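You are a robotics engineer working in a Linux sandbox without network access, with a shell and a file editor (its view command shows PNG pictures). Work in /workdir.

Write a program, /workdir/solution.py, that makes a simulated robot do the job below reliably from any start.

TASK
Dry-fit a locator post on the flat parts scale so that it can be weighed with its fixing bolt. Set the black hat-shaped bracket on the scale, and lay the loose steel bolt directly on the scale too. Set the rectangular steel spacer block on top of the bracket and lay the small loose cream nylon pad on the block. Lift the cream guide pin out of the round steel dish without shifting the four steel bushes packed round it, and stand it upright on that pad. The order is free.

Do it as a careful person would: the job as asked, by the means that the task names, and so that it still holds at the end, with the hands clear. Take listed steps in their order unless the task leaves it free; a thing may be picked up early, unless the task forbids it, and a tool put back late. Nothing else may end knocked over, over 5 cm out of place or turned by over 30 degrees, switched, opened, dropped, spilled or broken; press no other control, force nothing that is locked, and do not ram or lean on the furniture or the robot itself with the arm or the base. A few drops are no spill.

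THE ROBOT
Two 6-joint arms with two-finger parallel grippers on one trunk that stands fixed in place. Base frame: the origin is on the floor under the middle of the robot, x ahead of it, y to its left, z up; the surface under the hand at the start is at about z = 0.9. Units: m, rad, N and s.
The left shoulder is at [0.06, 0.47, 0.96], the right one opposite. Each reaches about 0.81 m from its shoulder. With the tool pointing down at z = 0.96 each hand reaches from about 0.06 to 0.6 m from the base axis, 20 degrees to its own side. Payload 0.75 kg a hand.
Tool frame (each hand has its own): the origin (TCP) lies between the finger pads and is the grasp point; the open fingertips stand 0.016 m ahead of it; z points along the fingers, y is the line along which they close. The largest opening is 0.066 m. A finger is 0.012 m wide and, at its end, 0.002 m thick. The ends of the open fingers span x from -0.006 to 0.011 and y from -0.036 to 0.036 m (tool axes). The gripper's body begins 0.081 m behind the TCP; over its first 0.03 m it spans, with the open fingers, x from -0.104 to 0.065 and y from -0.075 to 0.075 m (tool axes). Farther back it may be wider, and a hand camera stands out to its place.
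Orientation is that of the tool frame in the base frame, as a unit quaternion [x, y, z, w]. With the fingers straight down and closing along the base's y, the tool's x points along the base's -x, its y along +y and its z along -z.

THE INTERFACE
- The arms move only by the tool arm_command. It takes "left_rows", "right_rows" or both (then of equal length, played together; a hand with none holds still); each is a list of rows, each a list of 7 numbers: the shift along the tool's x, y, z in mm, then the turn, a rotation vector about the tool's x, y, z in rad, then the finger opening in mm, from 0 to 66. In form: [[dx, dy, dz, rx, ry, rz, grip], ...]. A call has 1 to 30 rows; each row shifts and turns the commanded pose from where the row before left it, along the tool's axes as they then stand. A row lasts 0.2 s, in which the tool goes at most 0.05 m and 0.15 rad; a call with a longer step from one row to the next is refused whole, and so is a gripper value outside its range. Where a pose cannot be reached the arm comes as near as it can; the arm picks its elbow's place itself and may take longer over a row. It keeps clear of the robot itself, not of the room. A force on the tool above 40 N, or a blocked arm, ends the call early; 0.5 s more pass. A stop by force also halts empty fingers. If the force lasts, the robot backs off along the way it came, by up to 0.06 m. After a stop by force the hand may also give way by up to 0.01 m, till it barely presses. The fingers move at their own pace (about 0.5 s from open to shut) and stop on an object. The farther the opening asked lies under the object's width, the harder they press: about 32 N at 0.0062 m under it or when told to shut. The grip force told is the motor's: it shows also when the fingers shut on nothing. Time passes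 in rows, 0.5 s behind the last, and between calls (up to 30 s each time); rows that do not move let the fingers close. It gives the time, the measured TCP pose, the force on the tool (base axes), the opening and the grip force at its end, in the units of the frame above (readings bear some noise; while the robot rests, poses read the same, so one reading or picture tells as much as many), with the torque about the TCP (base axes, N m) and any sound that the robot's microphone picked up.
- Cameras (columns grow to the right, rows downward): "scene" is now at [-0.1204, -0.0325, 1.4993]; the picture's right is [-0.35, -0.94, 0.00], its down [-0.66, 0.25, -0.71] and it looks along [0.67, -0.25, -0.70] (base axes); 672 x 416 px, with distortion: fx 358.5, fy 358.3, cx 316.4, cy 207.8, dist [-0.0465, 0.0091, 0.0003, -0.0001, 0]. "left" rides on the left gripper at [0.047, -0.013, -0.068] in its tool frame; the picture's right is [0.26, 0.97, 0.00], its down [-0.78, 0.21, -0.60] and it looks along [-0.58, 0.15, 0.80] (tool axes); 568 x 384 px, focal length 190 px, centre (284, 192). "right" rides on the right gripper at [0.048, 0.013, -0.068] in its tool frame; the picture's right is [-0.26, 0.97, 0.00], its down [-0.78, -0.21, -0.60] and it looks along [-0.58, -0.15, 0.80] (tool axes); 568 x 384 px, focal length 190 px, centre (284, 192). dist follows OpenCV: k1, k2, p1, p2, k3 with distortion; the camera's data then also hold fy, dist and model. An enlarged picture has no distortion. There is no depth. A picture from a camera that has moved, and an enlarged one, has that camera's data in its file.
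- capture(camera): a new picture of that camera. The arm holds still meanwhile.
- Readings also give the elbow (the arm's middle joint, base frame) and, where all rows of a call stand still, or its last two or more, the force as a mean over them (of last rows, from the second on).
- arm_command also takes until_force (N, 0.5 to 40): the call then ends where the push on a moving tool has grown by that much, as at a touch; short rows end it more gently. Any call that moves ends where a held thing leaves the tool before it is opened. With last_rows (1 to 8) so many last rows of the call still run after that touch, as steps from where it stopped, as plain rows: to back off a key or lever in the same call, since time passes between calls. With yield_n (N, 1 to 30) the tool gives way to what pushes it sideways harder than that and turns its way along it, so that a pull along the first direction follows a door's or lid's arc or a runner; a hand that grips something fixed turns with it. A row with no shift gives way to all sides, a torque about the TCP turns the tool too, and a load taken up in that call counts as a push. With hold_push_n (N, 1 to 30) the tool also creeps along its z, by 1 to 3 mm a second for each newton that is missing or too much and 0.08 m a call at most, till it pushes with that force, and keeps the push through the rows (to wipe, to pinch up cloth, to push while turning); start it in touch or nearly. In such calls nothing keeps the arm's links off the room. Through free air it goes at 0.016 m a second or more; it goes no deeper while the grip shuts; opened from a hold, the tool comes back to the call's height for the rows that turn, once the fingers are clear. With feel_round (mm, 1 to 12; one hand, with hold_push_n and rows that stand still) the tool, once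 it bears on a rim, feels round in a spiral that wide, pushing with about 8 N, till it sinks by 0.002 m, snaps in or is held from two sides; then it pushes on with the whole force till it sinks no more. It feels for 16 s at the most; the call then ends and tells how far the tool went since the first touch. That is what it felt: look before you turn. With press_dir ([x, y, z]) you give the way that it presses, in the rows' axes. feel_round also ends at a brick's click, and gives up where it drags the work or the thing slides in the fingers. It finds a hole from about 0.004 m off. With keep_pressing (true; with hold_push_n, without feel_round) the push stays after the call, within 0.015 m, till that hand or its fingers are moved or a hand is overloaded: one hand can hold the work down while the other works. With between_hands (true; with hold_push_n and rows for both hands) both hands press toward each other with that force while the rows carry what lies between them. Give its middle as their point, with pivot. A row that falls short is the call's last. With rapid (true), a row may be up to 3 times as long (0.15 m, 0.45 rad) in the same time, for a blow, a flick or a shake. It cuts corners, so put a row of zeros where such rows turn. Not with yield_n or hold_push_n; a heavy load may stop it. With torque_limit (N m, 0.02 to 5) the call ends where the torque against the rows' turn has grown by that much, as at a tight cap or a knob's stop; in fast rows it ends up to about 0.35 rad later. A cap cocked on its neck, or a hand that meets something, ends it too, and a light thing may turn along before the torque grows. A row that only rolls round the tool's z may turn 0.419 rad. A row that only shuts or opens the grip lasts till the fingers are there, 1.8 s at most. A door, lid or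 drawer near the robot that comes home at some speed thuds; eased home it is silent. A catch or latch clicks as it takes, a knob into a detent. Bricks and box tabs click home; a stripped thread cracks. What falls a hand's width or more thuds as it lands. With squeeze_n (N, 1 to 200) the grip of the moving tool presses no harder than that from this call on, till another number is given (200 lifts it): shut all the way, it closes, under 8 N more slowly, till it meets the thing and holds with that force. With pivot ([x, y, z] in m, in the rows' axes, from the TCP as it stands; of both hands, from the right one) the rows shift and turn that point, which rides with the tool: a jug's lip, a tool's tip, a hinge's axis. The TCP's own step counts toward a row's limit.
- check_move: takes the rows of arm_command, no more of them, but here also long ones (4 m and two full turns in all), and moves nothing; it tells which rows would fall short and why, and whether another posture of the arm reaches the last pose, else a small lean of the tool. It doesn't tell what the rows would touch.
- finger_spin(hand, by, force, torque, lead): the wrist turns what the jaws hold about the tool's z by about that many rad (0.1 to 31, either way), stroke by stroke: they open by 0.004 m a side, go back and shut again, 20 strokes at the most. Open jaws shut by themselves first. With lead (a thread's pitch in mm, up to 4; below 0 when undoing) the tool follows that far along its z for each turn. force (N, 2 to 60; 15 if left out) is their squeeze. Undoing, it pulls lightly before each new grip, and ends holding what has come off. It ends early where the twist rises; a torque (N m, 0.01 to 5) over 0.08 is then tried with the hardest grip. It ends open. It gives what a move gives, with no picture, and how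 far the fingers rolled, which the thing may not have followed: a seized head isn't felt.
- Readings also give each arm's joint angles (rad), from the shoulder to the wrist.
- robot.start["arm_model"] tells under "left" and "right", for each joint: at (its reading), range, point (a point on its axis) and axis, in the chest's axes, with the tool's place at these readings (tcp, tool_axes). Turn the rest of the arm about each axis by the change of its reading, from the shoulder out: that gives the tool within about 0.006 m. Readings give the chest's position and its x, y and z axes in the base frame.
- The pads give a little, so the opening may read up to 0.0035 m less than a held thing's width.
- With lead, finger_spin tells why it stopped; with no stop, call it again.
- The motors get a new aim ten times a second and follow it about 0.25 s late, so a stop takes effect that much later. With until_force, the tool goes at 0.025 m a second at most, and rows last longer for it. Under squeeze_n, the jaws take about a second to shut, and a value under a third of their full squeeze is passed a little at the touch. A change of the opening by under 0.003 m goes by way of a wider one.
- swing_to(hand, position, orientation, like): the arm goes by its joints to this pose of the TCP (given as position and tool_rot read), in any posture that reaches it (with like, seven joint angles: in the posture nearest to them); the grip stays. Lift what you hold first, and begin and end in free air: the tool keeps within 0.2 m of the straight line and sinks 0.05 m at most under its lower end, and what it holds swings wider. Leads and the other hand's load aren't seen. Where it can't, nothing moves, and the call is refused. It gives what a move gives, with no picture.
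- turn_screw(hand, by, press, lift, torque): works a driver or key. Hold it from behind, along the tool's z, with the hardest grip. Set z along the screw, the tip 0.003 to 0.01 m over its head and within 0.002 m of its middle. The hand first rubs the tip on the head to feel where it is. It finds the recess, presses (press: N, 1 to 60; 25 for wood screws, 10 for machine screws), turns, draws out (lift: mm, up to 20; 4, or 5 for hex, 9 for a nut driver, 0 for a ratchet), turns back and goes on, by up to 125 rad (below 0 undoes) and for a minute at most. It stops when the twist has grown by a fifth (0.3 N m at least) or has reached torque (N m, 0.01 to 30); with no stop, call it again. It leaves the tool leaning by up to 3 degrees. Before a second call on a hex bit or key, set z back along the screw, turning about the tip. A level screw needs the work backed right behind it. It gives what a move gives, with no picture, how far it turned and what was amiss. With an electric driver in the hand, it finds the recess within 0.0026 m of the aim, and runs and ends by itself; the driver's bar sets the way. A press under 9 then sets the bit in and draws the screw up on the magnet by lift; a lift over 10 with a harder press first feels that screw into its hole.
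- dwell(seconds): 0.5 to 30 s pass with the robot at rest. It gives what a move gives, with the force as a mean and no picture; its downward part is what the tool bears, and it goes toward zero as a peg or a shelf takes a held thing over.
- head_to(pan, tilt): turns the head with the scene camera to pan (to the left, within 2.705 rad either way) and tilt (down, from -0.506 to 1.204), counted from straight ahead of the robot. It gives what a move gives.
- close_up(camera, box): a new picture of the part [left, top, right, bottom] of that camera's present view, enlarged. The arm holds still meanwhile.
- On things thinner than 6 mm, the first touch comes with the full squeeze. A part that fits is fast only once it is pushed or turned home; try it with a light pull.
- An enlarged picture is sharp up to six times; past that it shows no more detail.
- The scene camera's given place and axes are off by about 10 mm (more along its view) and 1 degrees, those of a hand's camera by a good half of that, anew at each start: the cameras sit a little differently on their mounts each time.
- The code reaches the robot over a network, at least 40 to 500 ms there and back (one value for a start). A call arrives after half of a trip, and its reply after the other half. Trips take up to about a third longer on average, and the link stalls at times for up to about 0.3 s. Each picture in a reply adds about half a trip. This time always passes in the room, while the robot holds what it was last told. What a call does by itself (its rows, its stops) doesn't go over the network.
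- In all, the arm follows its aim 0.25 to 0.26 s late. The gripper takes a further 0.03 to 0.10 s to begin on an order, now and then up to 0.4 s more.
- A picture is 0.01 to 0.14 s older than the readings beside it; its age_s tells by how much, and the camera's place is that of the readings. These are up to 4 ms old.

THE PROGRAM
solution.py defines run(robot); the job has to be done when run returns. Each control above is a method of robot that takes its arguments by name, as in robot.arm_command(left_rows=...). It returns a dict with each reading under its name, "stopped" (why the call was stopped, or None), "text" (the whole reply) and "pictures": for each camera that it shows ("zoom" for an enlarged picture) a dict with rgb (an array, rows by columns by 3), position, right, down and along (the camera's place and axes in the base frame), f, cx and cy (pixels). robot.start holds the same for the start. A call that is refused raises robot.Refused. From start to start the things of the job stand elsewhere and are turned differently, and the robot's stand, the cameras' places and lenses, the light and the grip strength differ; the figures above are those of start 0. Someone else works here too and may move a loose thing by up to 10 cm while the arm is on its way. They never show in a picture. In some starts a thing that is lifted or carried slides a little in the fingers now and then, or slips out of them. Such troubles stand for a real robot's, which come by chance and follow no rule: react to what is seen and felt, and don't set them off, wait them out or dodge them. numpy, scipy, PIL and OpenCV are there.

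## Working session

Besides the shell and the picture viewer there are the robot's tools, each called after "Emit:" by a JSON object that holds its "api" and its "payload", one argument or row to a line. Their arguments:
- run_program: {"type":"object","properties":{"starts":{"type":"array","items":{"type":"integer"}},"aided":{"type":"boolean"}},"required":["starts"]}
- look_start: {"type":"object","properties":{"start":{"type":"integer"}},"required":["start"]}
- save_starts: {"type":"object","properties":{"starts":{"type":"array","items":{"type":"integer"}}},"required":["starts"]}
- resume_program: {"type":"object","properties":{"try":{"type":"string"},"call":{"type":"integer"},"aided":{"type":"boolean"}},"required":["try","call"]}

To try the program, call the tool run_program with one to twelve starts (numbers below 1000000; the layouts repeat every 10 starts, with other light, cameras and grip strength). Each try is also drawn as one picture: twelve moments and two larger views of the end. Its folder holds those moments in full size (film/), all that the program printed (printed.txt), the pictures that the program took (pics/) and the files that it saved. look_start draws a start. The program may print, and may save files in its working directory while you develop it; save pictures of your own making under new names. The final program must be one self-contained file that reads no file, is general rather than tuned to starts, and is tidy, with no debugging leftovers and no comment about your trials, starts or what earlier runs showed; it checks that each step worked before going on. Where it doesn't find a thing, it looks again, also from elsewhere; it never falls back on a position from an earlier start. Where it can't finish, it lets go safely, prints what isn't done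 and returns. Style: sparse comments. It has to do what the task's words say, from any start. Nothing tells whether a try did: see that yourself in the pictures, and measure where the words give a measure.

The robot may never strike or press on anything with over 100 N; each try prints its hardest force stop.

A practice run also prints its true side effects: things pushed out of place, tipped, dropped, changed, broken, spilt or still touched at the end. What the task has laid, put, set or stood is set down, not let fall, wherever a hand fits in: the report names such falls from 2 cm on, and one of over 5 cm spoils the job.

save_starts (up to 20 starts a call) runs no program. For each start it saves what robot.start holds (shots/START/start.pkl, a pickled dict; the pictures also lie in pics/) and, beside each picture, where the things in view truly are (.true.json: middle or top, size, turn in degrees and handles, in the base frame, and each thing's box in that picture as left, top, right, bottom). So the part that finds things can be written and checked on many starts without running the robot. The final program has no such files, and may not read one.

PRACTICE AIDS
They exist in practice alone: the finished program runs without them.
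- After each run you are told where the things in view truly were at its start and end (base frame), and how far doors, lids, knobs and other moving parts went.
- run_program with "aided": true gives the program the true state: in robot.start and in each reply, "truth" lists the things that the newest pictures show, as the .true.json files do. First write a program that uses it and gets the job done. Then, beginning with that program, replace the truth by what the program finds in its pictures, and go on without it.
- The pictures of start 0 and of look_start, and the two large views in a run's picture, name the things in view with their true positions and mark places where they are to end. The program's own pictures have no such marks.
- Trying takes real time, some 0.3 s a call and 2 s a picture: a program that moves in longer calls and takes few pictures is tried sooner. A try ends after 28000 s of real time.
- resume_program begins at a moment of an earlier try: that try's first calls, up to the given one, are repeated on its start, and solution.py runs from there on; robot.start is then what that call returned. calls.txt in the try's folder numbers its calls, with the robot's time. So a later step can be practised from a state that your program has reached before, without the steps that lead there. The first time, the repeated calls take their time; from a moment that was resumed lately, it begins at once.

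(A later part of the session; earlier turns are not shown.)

```bash
cd /workdir && cat src/a_geometry.py src/b_vision.py
```

```text
"""Dry-fit a locator post on the parts scale, and lay its bolt beside it.

Edge models of the things are fitted to the pictures. One Kalman filter holds the things' poses and
the errors of the head camera and of both arms; the hands are steered by its estimate.
"""
import collections
import contextlib
import itertools

import cv2
import numpy as np
from scipy.ndimage import minimum_filter1d
from scipy.spatial import ConvexHull
from scipy.spatial.transform import Rotation

BENCH = 0.9
WORKSPACE = np.array([(0.22, -0.7), (0.82, 0.5)])
UP = np.array([0.0, 0.0, 1.0])


class Trouble(Exception):
    """A step did not work."""


class Shifted(Trouble):
    """A thing was seen to have moved, so the step must be planned anew."""


# ---------------------------------------------------------------- geometry

def norm(v):
    return np.linalg.norm(v, axis=-1)


def unit(v):
    return v / (norm(v)[..., None] + 1e-12)


def rot(x=0.0, y=0.0, z=0.0):
    return cv2.Rodrigues(np.array([x, y, z], float))[0]


def rotvec(R):
    return Rotation.from_matrix(R).as_rotvec()


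def pose(p=(0, 0, 0), R=None):
    T = np.eye(4)
    T[:3, 3] = p
    if R is not None:
        T[:3, :3] = R
    return T


def inv(T):
    return pose(-T[:3, :3].T @ T[:3, 3], T[:3, :3].T)


def apply(T, points):
    return np.asarray(points, float) @ T[:3, :3].T + T[:3, 3]


def twist(v):
    return pose(v[:3], rot(*v[3:]))


def untwist(T):
    return np.r_[T[:3, 3], rotvec(T[:3, :3])]


def nudged(T, v):
    """T shifted, and turned about its own origin, in its parent's axes."""
    return pose(T[:3, 3] + v[:3], rot(*v[3:]) @ T[:3, :3])


def shifted(T, d):
    return pose(T[:3, 3] + d, T[:3, :3])


def heading(v):
    return np.arctan2(v[1], v[0])


def tool_axes(yaw, pitch):
    """Fingers down, then leant by pitch so that they point towards yaw."""
    return rot(z=yaw) @ rot(y=np.pi - pitch)


def ring(radius, n, centre=(0, 0)):
    a = np.arange(n) * 2 * np.pi / n
    return np.c_[centre[0] + radius * np.cos(a), centre[1] + radius * np.sin(a)]


def rectangle(length, width, radius=0.0, centre=(0, 0)):
    corners = []
    for k, signs in enumerate(((1, 1), (-1, 1), (-1, -1), (1, -1))):
        middle = np.array(signs) * (length / 2 - radius, width / 2 - radius) + centre
        for a in np.linspace(k, k + 1, 6 if radius else 1) * np.pi / 2:
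            corners.append(middle + radius * np.array([np.cos(a), np.sin(a)]))
    return np.array(corners)


def level(outline, z):
    return np.c_[outline, np.full(len(outline), z)]


def lattice(xs, ys, zs, step=1.0):
    """Points that fill a box; its corners alone if no step is given."""
    axes = [np.linspace(a, b, int(np.ceil(abs(b - a) / step)) + 1) for a, b in (xs, ys, zs)]
    return np.array(list(itertools.product(*axes)))


# ---------------------------------------------------------------- shapes

class Shape:
    """Points along a body's edges, the convex solids that hide what is behind it, and its bounds."""

    def __init__(self, size=(0, 0, 0), rounding=0.0, step=0.002):
        self.half = np.array(size, float) / 2
        self.rounding = rounding
        self.step = step
        self.points, self.tangents, self.faces = np.zeros((0, 3)), np.zeros((0, 3)), np.zeros((0, 2, 3))
        self.smooth = np.zeros(0, bool)
        self.solids = []
        self.foot = self.halo = None
        self.round = False

    def edge(self, a, b, face1, face2, smooth=False):
        n = max(1, round(norm(b - a) / self.step))
        self.points = np.r_[self.points, a + np.outer((np.arange(n) + 0.5) / n, b - a)]
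        self.tangents = np.r_[self.tangents, [unit(b - a)] * n]
        self.faces = np.r_[self.faces, [[face1, face2]] * n]
        self.smooth = np.r_[self.smooth, [smooth] * n]

    def solid(self, *corners):
        corners = np.vstack(corners)
        middle = corners.mean(0)
        planes = np.unique(ConvexHull(corners).equations.round(7), axis=0)
        self.solids.append((planes, middle, norm(corners - middle).max()))

    def prism(self, outline, z0, z1, axes=np.eye(3), ends=(0, 1), sides=True, solid=True):
        rims = [level(outline, z) @ axes.T for z in (z0, z1)]
        walls = unit(np.cross(np.roll(rims[0], -1, 0) - rims[0], axes[:, 2]))
        for i in range(len(outline)):
            for end in ends:
                self.edge(rims[end][i - 1], rims[end][i], walls[i - 1], axes[:, 2] * (2 * end - 1))
            if sides:
                self.edge(rims[0][i], rims[1][i], walls[i - 1], walls[i], walls[i - 1] @ walls[i] > 0.8)
        if solid:
            self.solid(*rims)

    def turned(self, profile, n=48):
        rims = [level(ring(radius, n), z) for radius, z in profile]
        for low, high in zip(rims, rims[1:]):
            walls = unit(np.cross(np.roll(low, -1, 0) - low, high - low))
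            for i in range(n):
                self.edge(low[i], high[i], walls[i - 1], walls[i], True)
                for rim, end, face in ((low, rims[0], -UP), (high, rims[-1], UP)):
                    if rim is end:
                        self.edge(rim[i - 1], rim[i], walls[i - 1], face)
        self.solid(*(rim[::3] for rim in rims))
        self.round = True

    def marking(self, outline, z):
        corners = level(outline, z)
        for i in range(len(corners)):
            self.edge(corners[i - 1], corners[i], UP, UP)

    def seen_from(self, eye):
        a, b = np.einsum("ij,ikj->ki", unit(eye - self.points), self.faces)
        k = np.flatnonzero(np.where(self.smooth, a * b <= 0, np.maximum(a, b) > 0.05))
        return k[~self.hides(eye, self.points[k], -0.0006)]

    def hides(self, eye, points, margin):
        hidden = np.zeros(len(points), bool)
        rays, lengths = unit(eye - points), norm(eye - points)
        for planes, middle, radius in self.solids:
            along = np.clip(((middle - points) * rays).sum(1), 0, lengths)
            k = np.flatnonzero(norm(points + along[:, None] * rays - middle) < radius + 2 * abs(margin))
            if len(k):
                rate = rays[k] @ planes[:, :3].T + 1e-12
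                cut = (margin - points[k] @ planes[:, :3].T - planes[:, 3]) / rate
                enters = np.where(rate < 0, cut, 0).max(1).clip(0)
                leaves = np.minimum(np.where(rate > 0, cut, 9).min(1), lengths[k])
                hidden[k[enters < leaves]] = True
        return hidden

    def distance(self, points):
        """Signed distance from the bounds: a box with rounded upright edges, a foot, and a halo to be avoided."""
        q = abs(points) - self.half + (self.rounding, self.rounding, 0)
        side = norm(q[:, :2].clip(0)) + q[:, :2].max(1).clip(None, 0) - self.rounding
        gap = np.hypot(side.clip(0), q[:, 2].clip(0)) + np.maximum(side, q[:, 2]).clip(None, 0)
        if self.foot:
            gap = np.minimum(gap, self.foot.distance(points + self.half * UP))
        if self.halo:
            wide = self.halo.distance(points)
            gap = np.minimum(gap, np.maximum(wide, 0.003 + 0.06 * wide))
        return gap

    def cloud(self):
        return lattice(*np.c_[-self.half, self.half], step=0.015)

    def depth(self, R):
        """How far the body reaches below its middle when it is turned by R."""
        flat = self.half - (self.rounding, self.rounding, 0)
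        return abs(R[2]) @ flat + self.rounding * norm(R[2, :2])


def box_shape(size, bevel):
    shape = Shape(size)
    shape.prism(rectangle(size[0] - bevel, size[1] - bevel), 0.0007 - size[2] / 2, size[2] / 2 - 0.0007)
    return shape


def bracket_shape():
    shape = Shape((0.09, 0.044, 0.022))
    side = np.array([(0.0196, 0.0087), (0.0243, -0.011), (0.0452, -0.011),
                     (0.0452, -0.009), (0.0263, -0.009), (0.0216, 0.0107)])
    profile = np.r_[side, side[::-1] * (-1, 1)]
    axes = rot(x=np.pi / 2)
    shape.prism(profile, -0.022, 0.022, axes, solid=False)
    for piece in ((1, 2, 3, 4), (0, 1, 4, 5), (0, 5, 6, 11), (6, 7, 10, 11), (7, 8, 9, 10)):
        shape.solid(*(level(profile[list(piece)], z) @ axes.T for z in (-0.022, 0.022)))
    for x in (-0.036, 0.036):
        shape.marking(ring(0.0064, 6, (x, 0)), -0.0047)
        shape.marking(ring(0.0027, 6, (x, 0)), -0.0047)
    return shape


def bolt_shape():
    """A hex bolt as it lies: the head towards -x, the tip sunk to the ground."""
    shape = Shape((0.057, 0.0194, 0.017))
    axes = rot(y=np.pi / 2 + 0.066) @ rot(z=np.pi / 2)
    shape.prism(ring(0.0097, 6, (0, -0.0013)), -0.028, -0.022, axes)
    shape.prism(ring(0.0048, 24, (0, -0.0013)), -0.022, 0.028, axes, ends=(1,))
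    return shape


def pin_shape():
    shape = Shape((0.036, 0.036, 0.11), 0.018)
    shape.turned(PIN_PROFILE)
    shape.marking(ring(0.005, 12), 0.055)
    return shape


def post_shape():
    """One of the bench's fixed posts."""
    shape = Shape((0.039, 0.039, 0.16), 0.0195, step=0.003)
    shape.prism(ring(0.018, 32), -0.03, 0.062, ends=(0,))
    shape.prism(ring(0.018, 32), -0.068, -0.03, ends=())
    shape.prism(rectangle(0.03, 0.07), -0.08, -0.068)
    shape.marking(ring(0.011, 24), 0.08)
    shape.marking(ring(0.005, 12), 0.08)
    shape.foot = Shape((0.03, 0.07, 0.032))
    return shape


def scale_shape():
    shape = Shape((0.22, 0.17, 0.018), 0.019, step=0.003)
    shape.prism(rectangle(0.218, 0.168, 0.019), -0.005, 0.0085, ends=(1,), sides=False)
    shape.marking(rectangle(0.024, 0.06, centre=(0.0872, 0)), 0.0085)
    shape.marking(ring(0.0096, 16, TARE), 0.0105)
    return shape


def dish_shape():
    shape = Shape((0.15, 0.15, 0.044), 0.075, step=0.003)
    shape.marking(ring(0.0747, 96), 0.0192)
    for centre in ring(0.038, 4):
        shape.prism(ring(0.016, 12, centre), -0.008, 0.022, ends=(1,), sides=False)
        shape.marking(ring(0.005, 12, centre), 0.022)
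    return shape


def jug_shape():
    """The clear jug; its handle may point any way."""
    shape = Shape((0.13, 0.13, 0.145), 0.065)
    shape.halo = Shape((0.226, 0.226, 0.145), 0.113)
    return shape


def finger_shape(side):
    shape = Shape(step=0.001)
    tip = np.array([(0.0049, 0), (0.0049, 0.0017), (-0.0049, 0.0017), (-0.0049, 0)])
    root = np.array([(0.0211, 0.0053), (0.0172, 0.028), (-0.0172, 0.028), (-0.0263, 0.0059)])
    tip, root = level(tip * (1, side), 0.016), level(root * (1, side), -0.044)
    walls = unit(np.cross(np.roll(root, -1, 0) - root, root - tip))
    walls *= np.sign((walls * (root - root.mean(0))).sum(1))[:, None]
    for i, share in enumerate((0.95, 0.65, 0.95, 0.95)):
        shape.edge(tip[i], tip[i] + (root[i] - tip[i]) * share, walls[i - 1], walls[i], True)
        shape.edge(tip[i], tip[(i + 1) % 4], walls[i], UP, True)
    return shape


def finger_points(side, sections):
    return np.array([(x, side * y, z) for z, back, front, inner, outer in sections
                     for x in (-back, (front - back) / 2, front) for y in (inner, outer)])


def finger_screen(side):
    shape = Shape()
    shape.solid(finger_points(side, WEDGE))
    shape.solid(finger_points(side, KNUCKLE))
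    return shape


def boxes_screen(boxes):
    shape = Shape()
    for box in boxes:
        shape.solid(lattice(*box))
    return shape


TARE = (0.0857, 0.0548)
PAN_MIDDLE, PAN_HALF = np.array([-0.018, 0.0]), np.array([0.07, 0.073])
PIN_PROFILE = ((0.018, -0.055), (0.018, 0.037), (0.0171, 0.0445), (0.0148, 0.0505), (0.011, 0.055))
PIN_SEAT = 0.014
WIDEST, SPARE = 0.066, 0.011

# Finger sections: z, reach to -x and to +x, inner and outer y.
WEDGE = np.linspace((0.016, 0.005, 0.005, 0.0, 0.0017), (-0.044, 0.026, 0.0225, 0.005, 0.0285), 9)
KNUCKLE = np.array([(-0.030, 0.021, 0.018, 0.004, 0.023), (-0.042, 0.026, 0.027, 0.005, 0.032),
                    (-0.052, 0.030, 0.028, 0.005, 0.033), (-0.068, 0.030, 0.024, 0.006, 0.033),
                    (-0.085, 0.030, 0.020, 0.006, 0.033)])
# The rail, the camera, the mount opposite it and the wrist, in the tool's axes.
PALM = [((-0.03, 0.03), (-0.076, 0.076), (-0.112, -0.074)), ((0.036, 0.065), (-0.025, 0.025), (-0.09, -0.072)),
        ((-0.106, -0.03), (-0.025, 0.025), (-0.158, -0.092)), ((-0.032, 0.032), (-0.04, 0.04), (-0.225, -0.112))]
FOREARM = [((-0.3, 0.02), (-0.035, 0.035), (-0.04, 0.04))]

SIDES = (-1, 1)
FINGER_EDGES = [finger_shape(side) for side in SIDES]
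FINGER_SCREENS = [finger_screen(side) for side in SIDES]
FINGER_CLOUDS = [finger_points(side, np.r_[WEDGE, KNUCKLE]) for side in SIDES]
PALM_SCREEN, FOREARM_SCREEN = boxes_screen(PALM), boxes_screen(FOREARM)
PALM_CLOUD = np.vstack([lattice(*box, step=0.03) for box in PALM])
FOREARM_CLOUD = lattice(*FOREARM[0], step=0.04)


# ---------------------------------------------------------------- pictures

class View:
    """A picture with its lens, and the edges in it."""

    BINS = 12

    def __init__(self, picture, arm=None):
        self.arm = arm
        self.rgb = picture["rgb"]
        self.height, self.width = self.rgb.shape[:2]
        u, _, v = np.linalg.svd(np.array([picture["right"], picture["down"], picture["along"]]).T)
        self.told = pose(picture["position"], u @ v)
        self.focal = np.array([picture["f"], picture.get("fy", picture["f"])])
        self.centre = np.array([picture["cx"], picture["cy"]]) - 0.5
        self.dist = picture.get("dist")
        self.image = cv2.GaussianBlur(self.rgb.astype(np.float32), (0, 0), 0.7) + 20
        self.oriented = None
        self.fields, self.plans = {}, {}

    def pixels(self, points):
        q = points[..., :2] / np.maximum(points[..., 2:], 1e-3)
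        if self.dist is not None:
            r2 = (q * q).sum(-1, keepdims=True).clip(0, 3)
            q = q * (1 + self.dist[0] * r2 + self.dist[1] * r2 * r2)
        return q * self.focal + self.centre

    def shows(self, points):
        u = self.pixels(points)
        return (points[..., 2] > 0.01) & (u > 3).all(-1) & (u < (self.width - 4, self.height - 4)).all(-1)

    def ground(self, camera, u, z):
        """Where the rays through the pixels u meet the level z; far off where they don't."""
        rays = level((np.atleast_2d(u) - self.centre) / self.focal, 1.0) @ camera[:3, :3].T
        return camera[:3, 3] + rays * ((camera[2, 3] - z) / np.maximum(-rays[:, 2:], 1e-3))

    def from_above(self, camera, z, size):
        """The bench as seen from the same place looking straight down, and the part that truly shows."""
        if (z, size) not in self.plans:
            corners = self.ground(camera, lattice((0, self.width), (0, self.height), (0, 0), 1e4)[:, :2], z)[:, :2]
            low = np.maximum(corners.min(0), WORKSPACE[0] - 0.15)
            high = np.minimum(corners.max(0), WORKSPACE[1] + 0.15)
            if (high - low < 0.1).any():
                return None, None
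            x, y = np.mgrid[high[0]:low[0]:-size, high[1]:low[1]:-size]
            points = apply(inv(camera), np.dstack([x, y, np.full_like(x, z)]))
            rgb = cv2.remap(self.rgb, self.pixels(points).astype(np.float32), None, cv2.INTER_LINEAR,
                            borderMode=cv2.BORDER_REPLICATE)
            cy, cx = (high - camera[:2, 3]) / size + 0.5
            plan = View(dict(rgb=rgb, position=camera[:3, 3], right=(0, -1, 0), down=(-1, 0, 0), along=(0, 0, -1),
                             f=(camera[2, 3] - z) / size, cx=cx, cy=cy))
            self.plans = {(z, size): (plan, self.shows(points))}
        return self.plans[z, size]

    def field(self, slack):
        """For each direction, how much more of an edge lies within slack pixels than round about."""
        if self.oriented is None:
            gx, gy = (cv2.Sobel(np.log(self.image), cv2.CV_32F, *d, scale=0.25) for d in ((1, 0), (0, 1)))
            xx, yy, xy = (gx * gx).mean(2), (gy * gy).mean(2), (gx * gy).mean(2)
            strength = (np.sqrt(xx + yy) - 0.02).clip(0)
            strength /= strength + 0.06
            angle = np.arctan2(2 * xy, xx - yy)
            along = [0.5 + 0.5 * np.cos(angle - b * 2 * np.pi / self.BINS) for b in range(self.BINS)]
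            self.oriented = [strength * cv2.pow(share, 8) for share in along]
        if slack not in self.fields:
            disk = cv2.getStructuringElement(cv2.MORPH_ELLIPSE, (2 * slack + 1,) * 2)
            maps = [cv2.GaussianBlur(cv2.dilate(m, disk), (0, 0), 0.6 * slack) for m in self.oriented]
            maps = np.array([m - 0.7 * cv2.blur(m, (8 * slack + 17,) * 2) for m in maps])
            maps[:, [0, -1]] = maps[:, :, [0, -1]] = 0
            self.fields[slack] = maps
        return self.fields[slack]

    def bins(self, normals):
        return np.round(np.arctan2(normals[:, 1], normals[:, 0]) * self.BINS / np.pi).astype(int) % self.BINS

    def response(self, slack, u, normals):
        columns = (u[..., 0] + 0.5).clip(0, self.width - 1).astype(int)
        rows = (u[..., 1] + 0.5).clip(0, self.height - 1).astype(int)
        return self.field(slack).take((self.bins(normals) * self.height + rows) * self.width + columns)

    def edges(self, u, normals, reach):
        """The offset to the best edge along each normal, and a weight that is zero where there is none."""
        steps = np.arange(-np.ceil(reach) - 2, np.ceil(reach) + 3)
        profile = 0
        for aside in (-1.5, 0, 1.5):
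            line = (u + aside * normals[:, ::-1] * (1, -1))[:, None] + steps[:, None] * normals[:, None]
            profile += cv2.remap(self.image, line.astype(np.float32), None, cv2.INTER_LINEAR,
                                 borderMode=cv2.BORDER_REPLICATE) / 3
        slope = np.sqrt(((profile[:, 2:] - profile[:, :-2]) ** 2).mean(2))
        a, b, c, steps = slope[:, :-2], slope[:, 1:-1], slope[:, 2:], steps[2:-2]
        contrast = b / profile[:, 2:-2].mean(2)
        contrast[(b < a) | (b <= c) | (contrast < 0.03)] = 0
        best = np.arange(len(u)), (contrast / (contrast + 0.12) * np.exp(-1.4 * (steps / reach) ** 2)).argmax(1)
        a, b, c, contrast = a[best], b[best], c[best], contrast[best]
        fraction = np.clip(0.5 * (a - c) / np.minimum(a - 2 * b + c, -1e-6), -0.5, 0.5)
        return steps[best[1]] + fraction, contrast / (contrast + 0.06)


class Outline:
    """The edge points of one body that a view shows, and how they move with the body's own twist."""

    def __init__(self, view, shape, seen, screens=()):
        self.seen = seen
        k = shape.seen_from(inv(seen)[:3, 3])
        k = k[view.shows(apply(seen, shape.points[k]))]
        for screen, S, margin in screens:
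            k = k[~screen.hides(inv(S)[:3, 3], apply(inv(S) @ seen, shape.points[k]), margin)]
        self.points = shape.points[k]
        at = apply(seen, self.points)
        self.pixels = view.pixels(at)
        along = view.pixels(at + 1e-5 * shape.tangents[k] @ seen[:3, :3].T) - self.pixels
        self.lengths = np.minimum(norm(along) / 1e-5 * shape.step, 8)
        self.normals = unit(along)[:, ::-1] * (1, -1)
        self.zoom = view.focal[0] / at[:, 2]
        across = self.normals * self.zoom[:, None]
        pull = np.c_[across, -(across * at[:, :2]).sum(1) / at[:, 2]] @ seen[:3, :3]
        self.slopes = np.c_[pull, np.cross(self.points, pull) * (1, 1, not shape.round)]
        self.length = self.lengths.sum()

    def sample(self, most):
        """Indices spread evenly over the outline's length."""
        marks = np.linspace(0, self.length, int(np.clip(self.length / 6, 6, most)) + 2)[1:-1]
        return np.searchsorted(np.cumsum(self.lengths), marks)


class Fit:
    """Fits bodies to a view's edges. layout(dx) gives their poses in the camera's frame, screens are what
    else may hide them, and root is a square root of the covariance that dx has beforehand."""

    SHORTEST = 25

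    def __init__(self, view, shapes, layout, root, screens=()):
        self.view, self.shapes, self.layout, self.root, self.screens = view, shapes, layout, root, list(screens)
        self.z = np.zeros(root.shape[1])
        self.information = np.eye(len(self.z))
        self.linearise()
        self.seek()
        for reach in (5, 4, 3, 2, 2):
            self.refine(reach)
        self.shift = root @ self.z
        self.outlines = self.project()
        self.agreement = np.array([self.agrees(outline) for outline in self.outlines])

    def linearise(self):
        dx = self.root @ self.z
        back = np.linalg.inv(self.layout(dx))
        change = np.array([back @ self.layout(dx + step) for step in 1e-6 * np.eye(len(dx))]) / 1e-6
        self.rates = change[:, :, (0, 1, 2, 2, 0, 1), (3, 3, 3, 1, 2, 0)].transpose(1, 2, 0) @ self.root

    def project(self):
        bodies = [(shape, T, 0.0005) for shape, T in zip(self.shapes, self.layout(self.root @ self.z))]
        return [Outline(self.view, shape, T, bodies[:i] + bodies[i + 1:] + self.screens)
                for i, (shape, T, _) in enumerate(bodies)]

    def usable(self):
        return [(o, rate) for o, rate in zip(self.project(), self.rates) if o.length > self.SHORTEST]

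    def seek(self, count=2000, keep=40):
        """A random search along the directions that move the outlines by more than a few pixels."""
        moves = [o.slopes @ rate / np.sqrt(len(o.points)) for o, rate in self.usable()]
        if not moves:
            return
        _, spread, directions = np.linalg.svd(np.vstack(moves), full_matrices=False)
        if spread[0] < 3.5:
            return
        directions = directions[spread > 0.8][:10]
        random = np.random.default_rng(0)
        trials = 1.3 * random.normal(size=(count, len(directions)))
        trials[0] = 0
        for slack in [s for s in (12, 8, 4) for _ in range(2) if s < 1.5 * spread[0]] + [2, 2, 2]:
            scores, used = 0.0, 0
            for outline, rate in self.usable():
                k = outline.sample(70)
                moved = (trials @ directions - self.z) @ rate.T
                points = outline.points[k] + moved[:, None, :3] + np.cross(moved[:, None, 3:], outline.points[k])
                u = self.view.pixels(apply(outline.seen, points))
                scores, used = scores + self.view.response(slack, u, outline.normals[k]).sum(1), used + len(k)
            best = trials[np.argsort(0.004 * (trials ** 2).sum(1) - scores / max(used, 1))[:keep]]
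            self.z = best[0] @ directions
            a, b, c = best[random.integers(0, keep, (3, count))]
            trials = a + 0.5 * (b - c) + 0.025 * slack * random.normal(size=a.shape) * random.random((count, 1))
            trials[:keep] = best
        self.linearise()

    def refine(self, reach):
        parts = []
        for outline, rate in self.usable():
            offsets, weights = self.view.edges(outline.pixels, outline.normals, reach + 0.0005 * outline.zoom.mean())
            # Neighbouring points err alike, so a whole outline counts as a few dozen at the most.
            weights *= outline.lengths / max(12, outline.length / 40)
            parts.append((outline.slopes @ rate, offsets, weights, np.hypot(0.6, 0.0004 * outline.zoom)))
        if not parts:
            return
        slopes, offsets, weights, noise = map(np.concatenate, zip(*parts))
        step = np.zeros(len(self.z))
        for share in (1.0, 0.6, 0.4, 0.3):
            width = np.maximum(share * reach, 1.5 * noise)
            w = weights / (1 + ((offsets - slopes @ step) / width) ** 2) ** 2 * (1.5 / width) ** 2
            self.information = np.eye(len(step)) + slopes.T @ (slopes * w[:, None])
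            step = np.linalg.solve(self.information, slopes.T @ (w * offsets) - self.z)
        self.z = self.z + step

    def agrees(self, outline):
        """The share of an outline that lies on edges of its own direction; nan if too little shows."""
        if outline.length <= self.SHORTEST:
            return np.nan
        slack = 1 + 0.0006 * outline.zoom
        aside = outline.normals[:, ::-1] * (2, -2)
        (a, wa), (b, wb) = (self.view.edges(outline.pixels + s * aside, outline.normals, slack.mean() + 1)
                            for s in SIDES)
        found = (abs(a + b) < 2 * slack) & (abs(a - b) < 1.2) & (wa > 0) & (wb > 0)
        return found @ outline.lengths / outline.length

    def covariance(self):
        return self.root @ np.linalg.solve(self.information, self.root.T)


def sweep(view, camera, shape, turns, floor, wanted):
    """Slide the shape over the level floor in each of its turns; gives the best (score, pose) pairs."""
    tall = shape.depth(turns[0])
    size = np.clip(norm(shape.half[:2]) / 40, 0.00125, 0.0025)
    plan, shown = view.from_above(camera, floor + tall, size)
    if plan is None:
        return []
    rows, columns = np.mgrid[:plan.height:2, :plan.width:2]
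    spots = plan.ground(plan.told, np.c_[columns.ravel(), rows.ravel()], floor + tall)
    allowed = wanted(spots).reshape(rows.shape) & shown[::2, ::2]
    spots = spots.reshape(*rows.shape, 3)
    cell = int(np.clip(0.0028 * plan.focal[0] / tall, 6, 80))
    margin = 2 * cell
    field = np.pad(plan.field(2), ((0, 0), (margin, margin), (margin, margin)))
    windows = np.lib.stride_tricks.sliding_window_view(field, (margin, margin), (1, 2))[..., ::2, ::2]
    scores, best = np.zeros(rows.shape, np.float32), np.zeros(rows.shape, int)
    for i, j in itertools.product(range(0, len(rows), cell), range(0, len(rows[0]), cell)):
        part = np.s_[i:i + cell, j:j + cell]
        if not allowed[part].any():
            continue
        down, right = np.argwhere(allowed[part]).mean(0).astype(int)
        for n, R in enumerate(turns):
            outline = Outline(plan, shape, inv(plan.told) @ pose(spots[part][down, right], R))
            if outline.length > 2 * Fit.SHORTEST:
                k = outline.sample(60)
                u, v = (outline.pixels[k].round().astype(int) + margin - (2 * right, 2 * down)).T
                score = windows[plan.bins(outline.normals[k]), v, u].mean(0)[:len(rows) - i, :len(rows[0]) - j]
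                best[part][score > scores[part]] = n
                scores[part] = np.maximum(scores[part], score * allowed[part])
    peaks = np.argwhere((scores == cv2.dilate(scores, np.ones((13, 13)))) & (scores > 0.15))
    hits = [(scores[i, j], pose(spots[i, j], turns[best[i, j]])) for i, j in peaks]
    return sorted(hits, key=lambda hit: -hit[0])[:8]


def tinted_spot(view, camera, shape, wanted):
    """Where on the bench a clear, greenish body stands out most: (score, pose)."""
    tint = np.log(cv2.GaussianBlur(view.image, (0, 0), 3)) @ (-0.7, 1.0, -0.3)
    spots = lattice(*WORKSPACE.T, (BENCH + shape.half[2],) * 2, 0.007)
    spots = spots[wanted(spots) & view.shows(apply(inv(camera), spots))]
    hull = np.r_[level(ring(0.048, 16), -shape.half[2]), level(ring(0.06, 16), shape.half[2])]
    best = (-1, None)
    for spot in spots:
        u = view.pixels(apply(inv(camera), hull + spot))
        u = cv2.convexHull(u.astype(np.float32))[:, 0]
        u = np.vstack([u + share * (np.roll(u, 1, 0) - u) for share in (0, 0.3, 0.6)])
        u = (u + np.multiply.outer(SIDES, 6 * unit(u - u.mean(0)))).astype(int)
        inside, outside = tint[u[..., 1].clip(0, view.height - 1), u[..., 0].clip(0, view.width - 1)]
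        score = (inside - outside).clip(-0.015, 0.015).mean()
        if score > best[0]:
            best = (score, pose(spot))
    return best
```

```bash
cd /workdir && cat src/c_filter.py src/d_arm.py src/e_world.py
```

```text
# ---------------------------------------------------------------- filter

class Filter:
    """Named vectors and poses with one joint covariance; dx stands for a change of them all."""

    def __init__(self):
        self.values, self.slots, self.P = {}, {}, np.zeros((0, 0))

    def get(self, name, dx=None):
        value = self.values[name]
        if dx is None:
            return value
        return nudged(value, dx[self.slots[name]]) if value.ndim == 2 else value + dx[self.slots[name]]

    def put(self, name, value, sigma):
        if name not in self.slots:
            self.slots[name] = slice(len(self.P), len(self.P) + len(sigma))
            self.P = np.pad(self.P, (0, len(sigma)))
        self.values[name] = np.array(value, float)
        self.fade(name, 0.0, sigma)

    def fade(self, name, keep, sigma):
        slot = self.slots[name]
        self.P[slot] *= keep
        self.P[:, slot] *= keep
        self.P[slot, slot] += np.diag(np.square(sigma))

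    def derive(self, name, function, sigma):
        """Replace a pose by function(dx), keeping how it depends on all the rest."""
        if name not in self.slots:
            self.put(name, np.eye(4), np.zeros(6))
        change = np.eye(len(self.P))
        T = function(0 * change[0])
        moved = np.array([function(step) for step in 1e-6 * change])
        turned = moved[:, :3, :3] @ T[:3, :3].T
        change[self.slots[name]] = np.c_[moved[:, :3, 3] - T[:3, 3], turned[:, (2, 0, 1), (1, 2, 0)]].T / 1e-6
        self.P = change @ self.P @ change.T
        self.values[name] = T
        self.fade(name, 1.0, sigma)

    def root(self):
        variances, axes = np.linalg.eigh(self.P)
        return (axes * np.sqrt(variances.clip(0)))[:, variances > 1e-12]

    def accept(self, dx, P):
        self.values = {name: self.get(name, dx) for name in self.values}
        self.P = P

    def copy(self):
        other = Filter()
        other.values, other.slots, other.P = dict(self.values), dict(self.slots), self.P.copy()
        return other


# ---------------------------------------------------------------- arms

UPPER_ARM, LOWER_ARM, HAND = 0.3059, 0.3, 0.2
LONGEST = 0.6
JOINT_STOPS = np.array([(-3.04, -1.8, 0.22, -3.04, 0.05, -3.04), (3.04, 1.21, 3.09, 3.04, 2.185, 3.04)])
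JOINT_RANGE = JOINT_STOPS + np.outer((1, -1), (0.05, 0.1, 0.12, 0.4, 0.11, 0.22))


class Arm:
    """One arm as its motors tell it: kinematics, and moves that allow for the joints' friction."""

    def __init__(self, robot, side):
        self.robot, self.side = robot, side
        self.shoulder = np.array(robot.start["chest position"]) + (0.06, 0.47 if side == "left" else -0.47, 0)
        self.note(robot.start)
        self.told_eye = inv(self.pose(self.q)) @ View(robot.start["pictures"][side]).told
        self.eye = self.told_eye
        self.sightings = 0
        self.aim = None
        self.grip = WIDEST
        self.load = 0.0
        self.bias = np.zeros((2, 6))

    def forearm(self, q):
        upper = 1.375 - q[1]
        lower = upper - q[2] + 0.196
        reach = UPPER_ARM * np.cos(upper) + LOWER_ARM * np.cos(lower)
        rise = UPPER_ARM * np.sin(upper) + LOWER_ARM * np.sin(lower)
        return pose(self.shoulder + (reach * np.cos(q[0]), reach * np.sin(q[0]), rise), rot(z=q[0]) @ rot(y=-lower))

    def pose(self, q):
        T = self.forearm(q)
        R = T[:3, :3] @ rot(x=q[3]) @ rot(y=q[4]) @ rot(x=q[5]) @ rot(y=np.pi / 2)
        return pose(T[:3, 3] + HAND * R[:, 2], R)

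    def wrist(self, T):
        return T[..., :3, 3] - HAND * T[..., :3, 2] - self.shoulder

    def joints(self, T):
        x, y, z = np.moveaxis(self.wrist(T), -1, 0)
        span, turn, rise = np.sqrt(x * x + y * y + z * z), np.arctan2(y, x), np.arctan2(z, np.hypot(x, y))
        upper, lower = (rise + sign * np.arccos(((a * a + span * span - b * b) / (2 * a * span)).clip(-1, 1))
                        for sign, a, b in ((1, UPPER_ARM, LOWER_ARM), (-1, LOWER_ARM, UPPER_ARM)))
        ahead = np.stack([np.cos(turn) * np.cos(lower), np.sin(turn) * np.cos(lower), np.sin(lower)], -1)
        left = np.stack([-np.sin(turn), np.cos(turn), 0 * turn], -1)
        M = np.stack([ahead, left, np.cross(ahead, left)], -2) @ T[..., :3, :3]
        return np.stack([turn, 1.375 - upper, upper - lower + 0.196, np.arctan2(M[..., 1, 2], -M[..., 2, 2]),
                         np.arccos(M[..., 0, 2].clip(-1, 1)), np.arctan2(M[..., 0, 1], -M[..., 0, 0])], -1)

    def strain(self, T):
        """A cost that grows towards the limits of reach and is infinite past them."""
        q, span = self.joints(T), norm(self.wrist(T))
        excess = ((span - 0.56) / 0.03, (0.27 - span) / 0.06, (0.7 - q[..., 4]) / 0.35, (q[..., 4] - 1.8) / 0.3,
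                  (abs(q[..., 3]) - 0.8) / 0.8, (abs(q[..., 5]) - 1.4) / 1.2)
        inside = (span < LONGEST) & (span > 0.17) & ((q > JOINT_RANGE[0]) & (q < JOINT_RANGE[1])).all(-1)
        return np.where(inside, (np.clip(excess, 0, None) ** 2).sum(0), np.inf)

    def note(self, reply):
        R = Rotation.from_quat(reply[self.side + "_tool_rot"]).as_matrix()
        self.q = self.joints(pose(reply[self.side + "_position"], R))
        self.opening = reply[self.side + "_opening"]
        self.posture = list(reply[self.side + "_joint angles"])

    def call(self, control, **arguments):
        try:
            reply = getattr(self.robot, control)(**arguments)
        except self.robot.Refused as refusal:
            raise Trouble(f"the {self.side} arm refused: {refusal}")
        self.note(reply)
        if reply["stopped"] or "out of reach" in reply["text"]:
            self.aim = None
            raise Trouble(f"the {self.side} arm stopped: {reply['stopped'] or 'out of reach'}")

    def play(self, steps, **options):
        rows = [[*map(float, np.r_[1000 * T[:3, 3], rotvec(T[:3, :3]), 1000 * self.grip])] for T in steps]
        for i in range(0, len(rows), 30):
            self.call("arm_command", **{self.side + "_rows": rows[i:i + 30]}, **options)

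    def swing(self, T):
        """The one move to an absolute pose; after it the commanded pose is known."""
        self.call("swing_to", hand=self.side, position=T[:3, 3].tolist(), like=self.posture,
                  orientation=Rotation.from_matrix(T[:3, :3]).as_quat().tolist())
        self.aim = self.joints(T)

    def upright_steps(self, rise, count):
        return [pose(rise * self.pose(self.q)[2, :3])] * count

    def back_off(self):
        """Rise from wherever the command was left, and learn it again."""
        with contextlib.suppress(Trouble):
            self.play(self.upright_steps(0.008, 5))
        self.swing(self.pose(self.q.clip(*JOINT_RANGE)))
        self.bias[:] = 0

    def let_go(self):
        """Lower what the fingers hold till it touches, and open them."""
        self.aim = None
        with contextlib.suppress(Trouble):
            self.play(self.upright_steps(-0.005, 60), until_force=25)
        self.fingers(self.opening + 2 * SPARE)
        self.back_off()

    def gripping(self):
        return self.grip == 0 and self.opening > 0.004

    def fingers(self, opening, squeeze=200):
        self.grip = min(opening, WIDEST)
        self.play([np.eye(4)] * 2, squeeze_n=squeeze)

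    def lag(self, q, way):
        """How far the command must lead the joints to turn them the given way, or to rest them (0)."""
        out = norm(self.forearm(q)[:2, 3] - self.shoulder[:2]) - 0.3
        sag = np.array([0, -0.0165 - 0.077 * out - 0.004 * self.load, 0.001, 0, -0.004, 0])
        friction = np.array([0.0027, 0.0185 + 0.018 * out, 0.006, 0.004, 0.004, 0.004])
        return sag + way * friction + self.bias[0] + way * self.bias[1]

    def drive(self, path, paces, free=True):
        """Go through the joint angles of path at the paces, in metres a row. Free moves teach the lag."""
        aims, at, way = [self.aim], self.q, np.zeros(6)
        for q in path:
            moves = abs(q - at) > 0.001
            way = np.where(moves, np.sign(q - at), way)
            aims += [np.where(moves, end + self.lag(end, way), aims[-1]) for end in (at, q)]
            at = np.where(moves, q, at)
        paces = np.repeat(paces, 2)
        # Taking up a joint's slack moves nothing, so it need not be slow.
        paces[::2] = paces[::2].clip(0.012)
        moves = np.array([untwist(step) for step in self.steps(aims)])
        rows = np.maximum(norm(moves[:, :3]) / paces, norm(moves[:, 3:]) / (5 * paces).clip(0, 0.085))
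        marks = np.r_[0, np.cumsum(rows + 1e-9)]
        t = np.linspace(0, 1, int(1.1 * marks[-1]) + 3)
        t = marks[-1] * (t - 0.4 * np.sin(2 * np.pi * t) / (2 * np.pi))
        aims = np.transpose([np.interp(t, marks, joint) for joint in np.transpose(aims)])
        # Joints left under strain would creep on.
        rest = np.where(way == 0, self.aim, at + self.lag(at, 0))
        self.play(self.steps([*aims, aims[-1], aims[-1], rest]))
        self.aim = rest.clip(*JOINT_STOPS)
        if norm(self.pose(self.q)[:3, 3] - self.pose(at)[:3, 3]) > 0.03:
            self.aim = None
            raise Trouble(f"the {self.side} arm did not get where it was sent")
        if free:
            miss = abs(way) * (at - self.q).clip(-0.012, 0.012)
            self.bias = (self.bias + (0.5 * miss, 0.15 * way * miss)).clip(-0.02, 0.02)

    def steps(self, aims):
        poses = [self.pose(aim.clip(*JOINT_STOPS)) for aim in aims]
        return [inv(a) @ b for a, b in zip(poses, poses[1:])]
# ---------------------------------------------------------------- the estimate of the scene

SHAPES = dict(scale=scale_shape(), dish=dish_shape(), pin=pin_shape(), post=post_shape(), bracket=bracket_shape(),
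              pad=box_shape((0.046, 0.06, 0.014), 0.0003), block=box_shape((0.04, 0.03, 0.016), 0.001),
              bolt=bolt_shape(), jug=jug_shape())
SLABS = ("block", "pad")
WEIGHTS = dict(bracket=0.9, bolt=0.4, block=1.5, pad=0.4, pin=1.2)

HEAD_ERROR = np.array([0.008, 0.008, 0.012, 0.014, 0.014, 0.014])
MOUNT_ERROR = np.array([0.0035, 0.0035, 0.008, 0.006, 0.006, 0.006])
# Six joint offsets, a twist of the tool and the height of the bench.
ARM_ERROR = np.r_[np.radians([0.8, 1.3, 1.8, 2.5, 1.8, 5.0]), [0.002] * 3, [0.008] * 3, 0.003]
SHAKE = np.array([0.0009] * 3 + [0.005] * 3)
# Shares of an outline that agree with a picture.
SEEN, SURE, CLEAR = 0.42, 0.5, 0.72


def lying_flat(shift, turn):
    return np.array([shift, shift, 0.0002, 0.002, 0.002, turn])


def anyhow(shift, turn):
    return np.repeat([shift, turn], 3)


def sliding(shift, turn):
    return np.array([shift, 0.0003, shift, turn / 6, turn, turn / 6])


class World:
    """Where the things and the hands truly are, as far as the pictures have shown it."""

    def __init__(self, robot):
        self.robot = robot
        self.arms = [Arm(robot, side) for side in ("right", "left")]
        self.head = View(robot.start["pictures"]["scene"])
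        self.head_pose = None
        self.holders = {}
        self.looked_from = {}
        self.state = Filter()
        self.state.put("head", np.zeros(6), HEAD_ERROR)
        for arm in self.arms:
            self.state.put(arm, np.zeros(13), ARM_ERROR)
            self.state.put((arm, "shake"), np.zeros(6), SHAKE)

    def __contains__(self, name):
        return name in self.holders

    def held(self, arm):
        return next((name for name, holder in self.holders.items() if holder is arm), None)

    def loose(self):
        return [name for name, holder in self.holders.items() if holder is None]

    def place(self, name, dx=None):
        T, arm = self.state.get(name, dx), self.holders[name]
        return T if arm is None else self.tool(arm, dx) @ T

    def top(self, name):
        T = self.place(name)
        return T[2, 3] + SHAPES[name].depth(T[:3, :3])

    def bottom(self, name):
        return 2 * self.place(name)[2, 3] - self.top(name)

    def tool(self, arm, dx=None):
        error = self.state.get(arm, dx)
        T = arm.pose(arm.q + error[:6]) @ twist(error[6:12] + self.state.get((arm, "shake"), dx))
        return shifted(T, error[12] * UP)

    def goal(self, arm, T):
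        """The joint readings at which the tool truly stands at T."""
        error = self.state.get(arm)
        T = shifted(T, -error[12] * UP) @ inv(twist(error[6:12] + self.state.get((arm, "shake"))))
        return arm.joints(T) - error[:6]

    def camera(self, view, dx=None):
        if view.arm:
            return self.tool(view.arm, dx) @ view.arm.eye
        return view.told @ twist(self.state.get("head", dx))

    def screens(self, view):
        back, found = inv(self.camera(view)), []
        for arm in self.arms:
            T = self.tool(arm)
            margin = 0.0015 if arm is view.arm else 0.012
            found += [(shape, back @ T @ pose((0, side * arm.opening / 2, 0)), margin)
                      for shape, side in zip(FINGER_SCREENS, SIDES)]
            if arm is not view.arm:
                found += [(PALM_SCREEN, back @ T, margin), (FOREARM_SCREEN, back @ arm.forearm(arm.q), 0.025)]
        return found

    def turn_head(self, pan, tilt):
        if self.head_pose != (pan, tilt):
            self.robot.head_to(pan=pan, tilt=tilt)
            self.head_pose = (pan, tilt)
            self.head = View(self.robot.capture(camera="scene")["pictures"]["scene"])
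            self.state.fade("head", 1.0, HEAD_ERROR / 4)

    def head_view(self, point, spread):
        """An enlarged view of the point; spread is the tangent of half its width."""
        size = np.array([self.head.width, self.head.height])
        half = size * spread * self.head.focal[0] / size[0]
        middle = self.head.pixels(apply(inv(self.camera(self.head)), point)).clip(half, size - half)
        box = np.r_[middle - half, middle + half].round().astype(int).tolist()
        return View(self.robot.close_up(camera="scene", box=box)["pictures"]["zoom"])

    def hand_view(self, arm):
        view = View(self.robot.capture(camera=arm.side)["pictures"][arm.side], arm)
        T = view.told @ inv(arm.told_eye)
        arm.q = arm.joints(T)
        step = inv(self.looked_from.get(arm, T)) @ T
        keep = np.exp(-(norm(step[:3, 3]) + 0.2 * norm(rotvec(step[:3, :3])) + 0.005) / 0.12)
        self.state.values[arm, "shake"] = keep * self.state.get((arm, "shake"))
        self.state.fade((arm, "shake"), keep, SHAKE * np.sqrt(1 - keep * keep))
        self.looked_from[arm] = T
        return view

    def fit_eye(self, view):
        """Find how the hand's camera sits, from the outlines of the open fingers."""
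        arm = view.arm
        fingers = np.array([pose((0, side * arm.opening / 2, 0)) for side in SIDES])
        fit = Fit(view, FINGER_EDGES, lambda dx: inv(arm.told_eye @ twist(dx)) @ fingers, np.diag(MOUNT_ERROR))
        if not (fit.agreement > 0.55).all():
            return False
        arm.eye = arm.told_eye @ twist(fit.shift)
        return True

    def observe(self, view, names=None, least=SEEN):
        """Fit the known things to a view and take in what agrees; gives each one's agreement, nan if unclear."""
        back, screens = inv(self.camera(view)), self.screens(view)
        agreement = collections.defaultdict(lambda: np.nan)
        near = [name for name in self.holders if name != "jug"
                and view.shows(apply(back @ self.place(name), SHAPES[name].points)).any()]
        names = [name for name in near if names is None or name in names]
        while names:
            def layout(dx):
                return inv(self.camera(view, dx)) @ np.array([self.place(name, dx) for name in names])

            others = [(SHAPES[name], back @ self.place(name), 0.002) for name in near if name not in names]
            fit = Fit(view, [SHAPES[name] for name in names], layout, self.state.root(), screens + others)
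            for name, outline, share in zip(names, fit.outlines, fit.agreement):
                agreement[name] = share if share >= least or outline.length > 4 * Fit.SHORTEST else np.nan
            if not (fit.agreement < least).any():
                self.state.accept(fit.shift, fit.covariance())
                break
            names.pop(np.nanargmin(fit.agreement))
        return agreement

    def track(self, view, names):
        """Observe. A named thing that agrees poorly may have moved, so it is also sought farther off."""
        for name in names:
            self.loosen(name, sliding(0.002, 0.05) if self.holders[name] else lying_flat(0.001, 0.015))
        before = self.state.copy()
        agreement = self.observe(view)
        for name in names:
            for sigma in [sliding(0.008, 0.3)] if self.holders[name] else [lying_flat(0.015, 0.25), anyhow(0.006, 0.2)]:
                if agreement[name] < CLEAR:
                    kept, self.state = self.state, before.copy()
                    self.loosen(name, sigma)
                    loosened = self.state.copy()
                    other = self.observe(view)
                    if other[name] > max(agreement[name] + 0.18, SURE):
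                        agreement, before = other, loosened
                    else:
                        self.state = kept
        return agreement

    def loosen(self, name, sigma):
        self.state.fade(name, 1.0, sigma)

    def suppose(self, name, view, T, sigma):
        """Enter a thing that a view seems to show at T; its place errs as the view's camera does."""
        seen = apply(inv(self.camera(view)), T[:3, 3])

        def along_ray(dx):
            camera = self.camera(view, dx)
            ray = camera[:3, :3] @ seen
            return pose(camera[:3, 3] + ray * (T[2, 3] - camera[2, 3]) / ray[2], T[:3, :3])

        self.state.derive(name, along_ray, sigma)
        self.holders[name] = None

    def forget(self, name):
        arm = self.holders.pop(name, None)
        if arm:
            arm.load = 0.0

    def take(self, arm, name):
        """The fingers have shut on the thing: they centre it, and may square a slab that lay askew."""
        R = self.tool(arm)[:3, :3].T @ self.place(name)[:3, :3]
        axis = R[:, abs(R[1]).argmax()]
        turn = np.cross(axis, (0, np.sign(axis[1]), 0)) / 2 * (name in SLABS)

        def in_hand(dx):
            T = inv(self.tool(arm, dx)) @ self.place(name, dx)
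            return nudged(T, np.r_[0, -T[1, 3], 0, turn])

        self.state.derive(name, in_hand, anyhow(0.0015 + 0.02 * norm(turn), 0.03 + norm(turn)))
        self.holders[name], arm.load = arm, WEIGHTS[name]

    def set_down(self, name, rest, sigma):
        """The thing has come to lie with the height and tilt of rest, under where it was held."""
        held = self.place(name)

        def settled(dx):
            T = self.place(name, dx)
            turn = rotvec(T[:3, :3] @ held[:3, :3].T)[2]
            return pose((*T[:2, 3], rest[2, 3]), rot(z=turn) @ rest[:3, :3])

        self.state.derive(name, settled, sigma)
        self.forget(name)
        self.holders[name] = None
```

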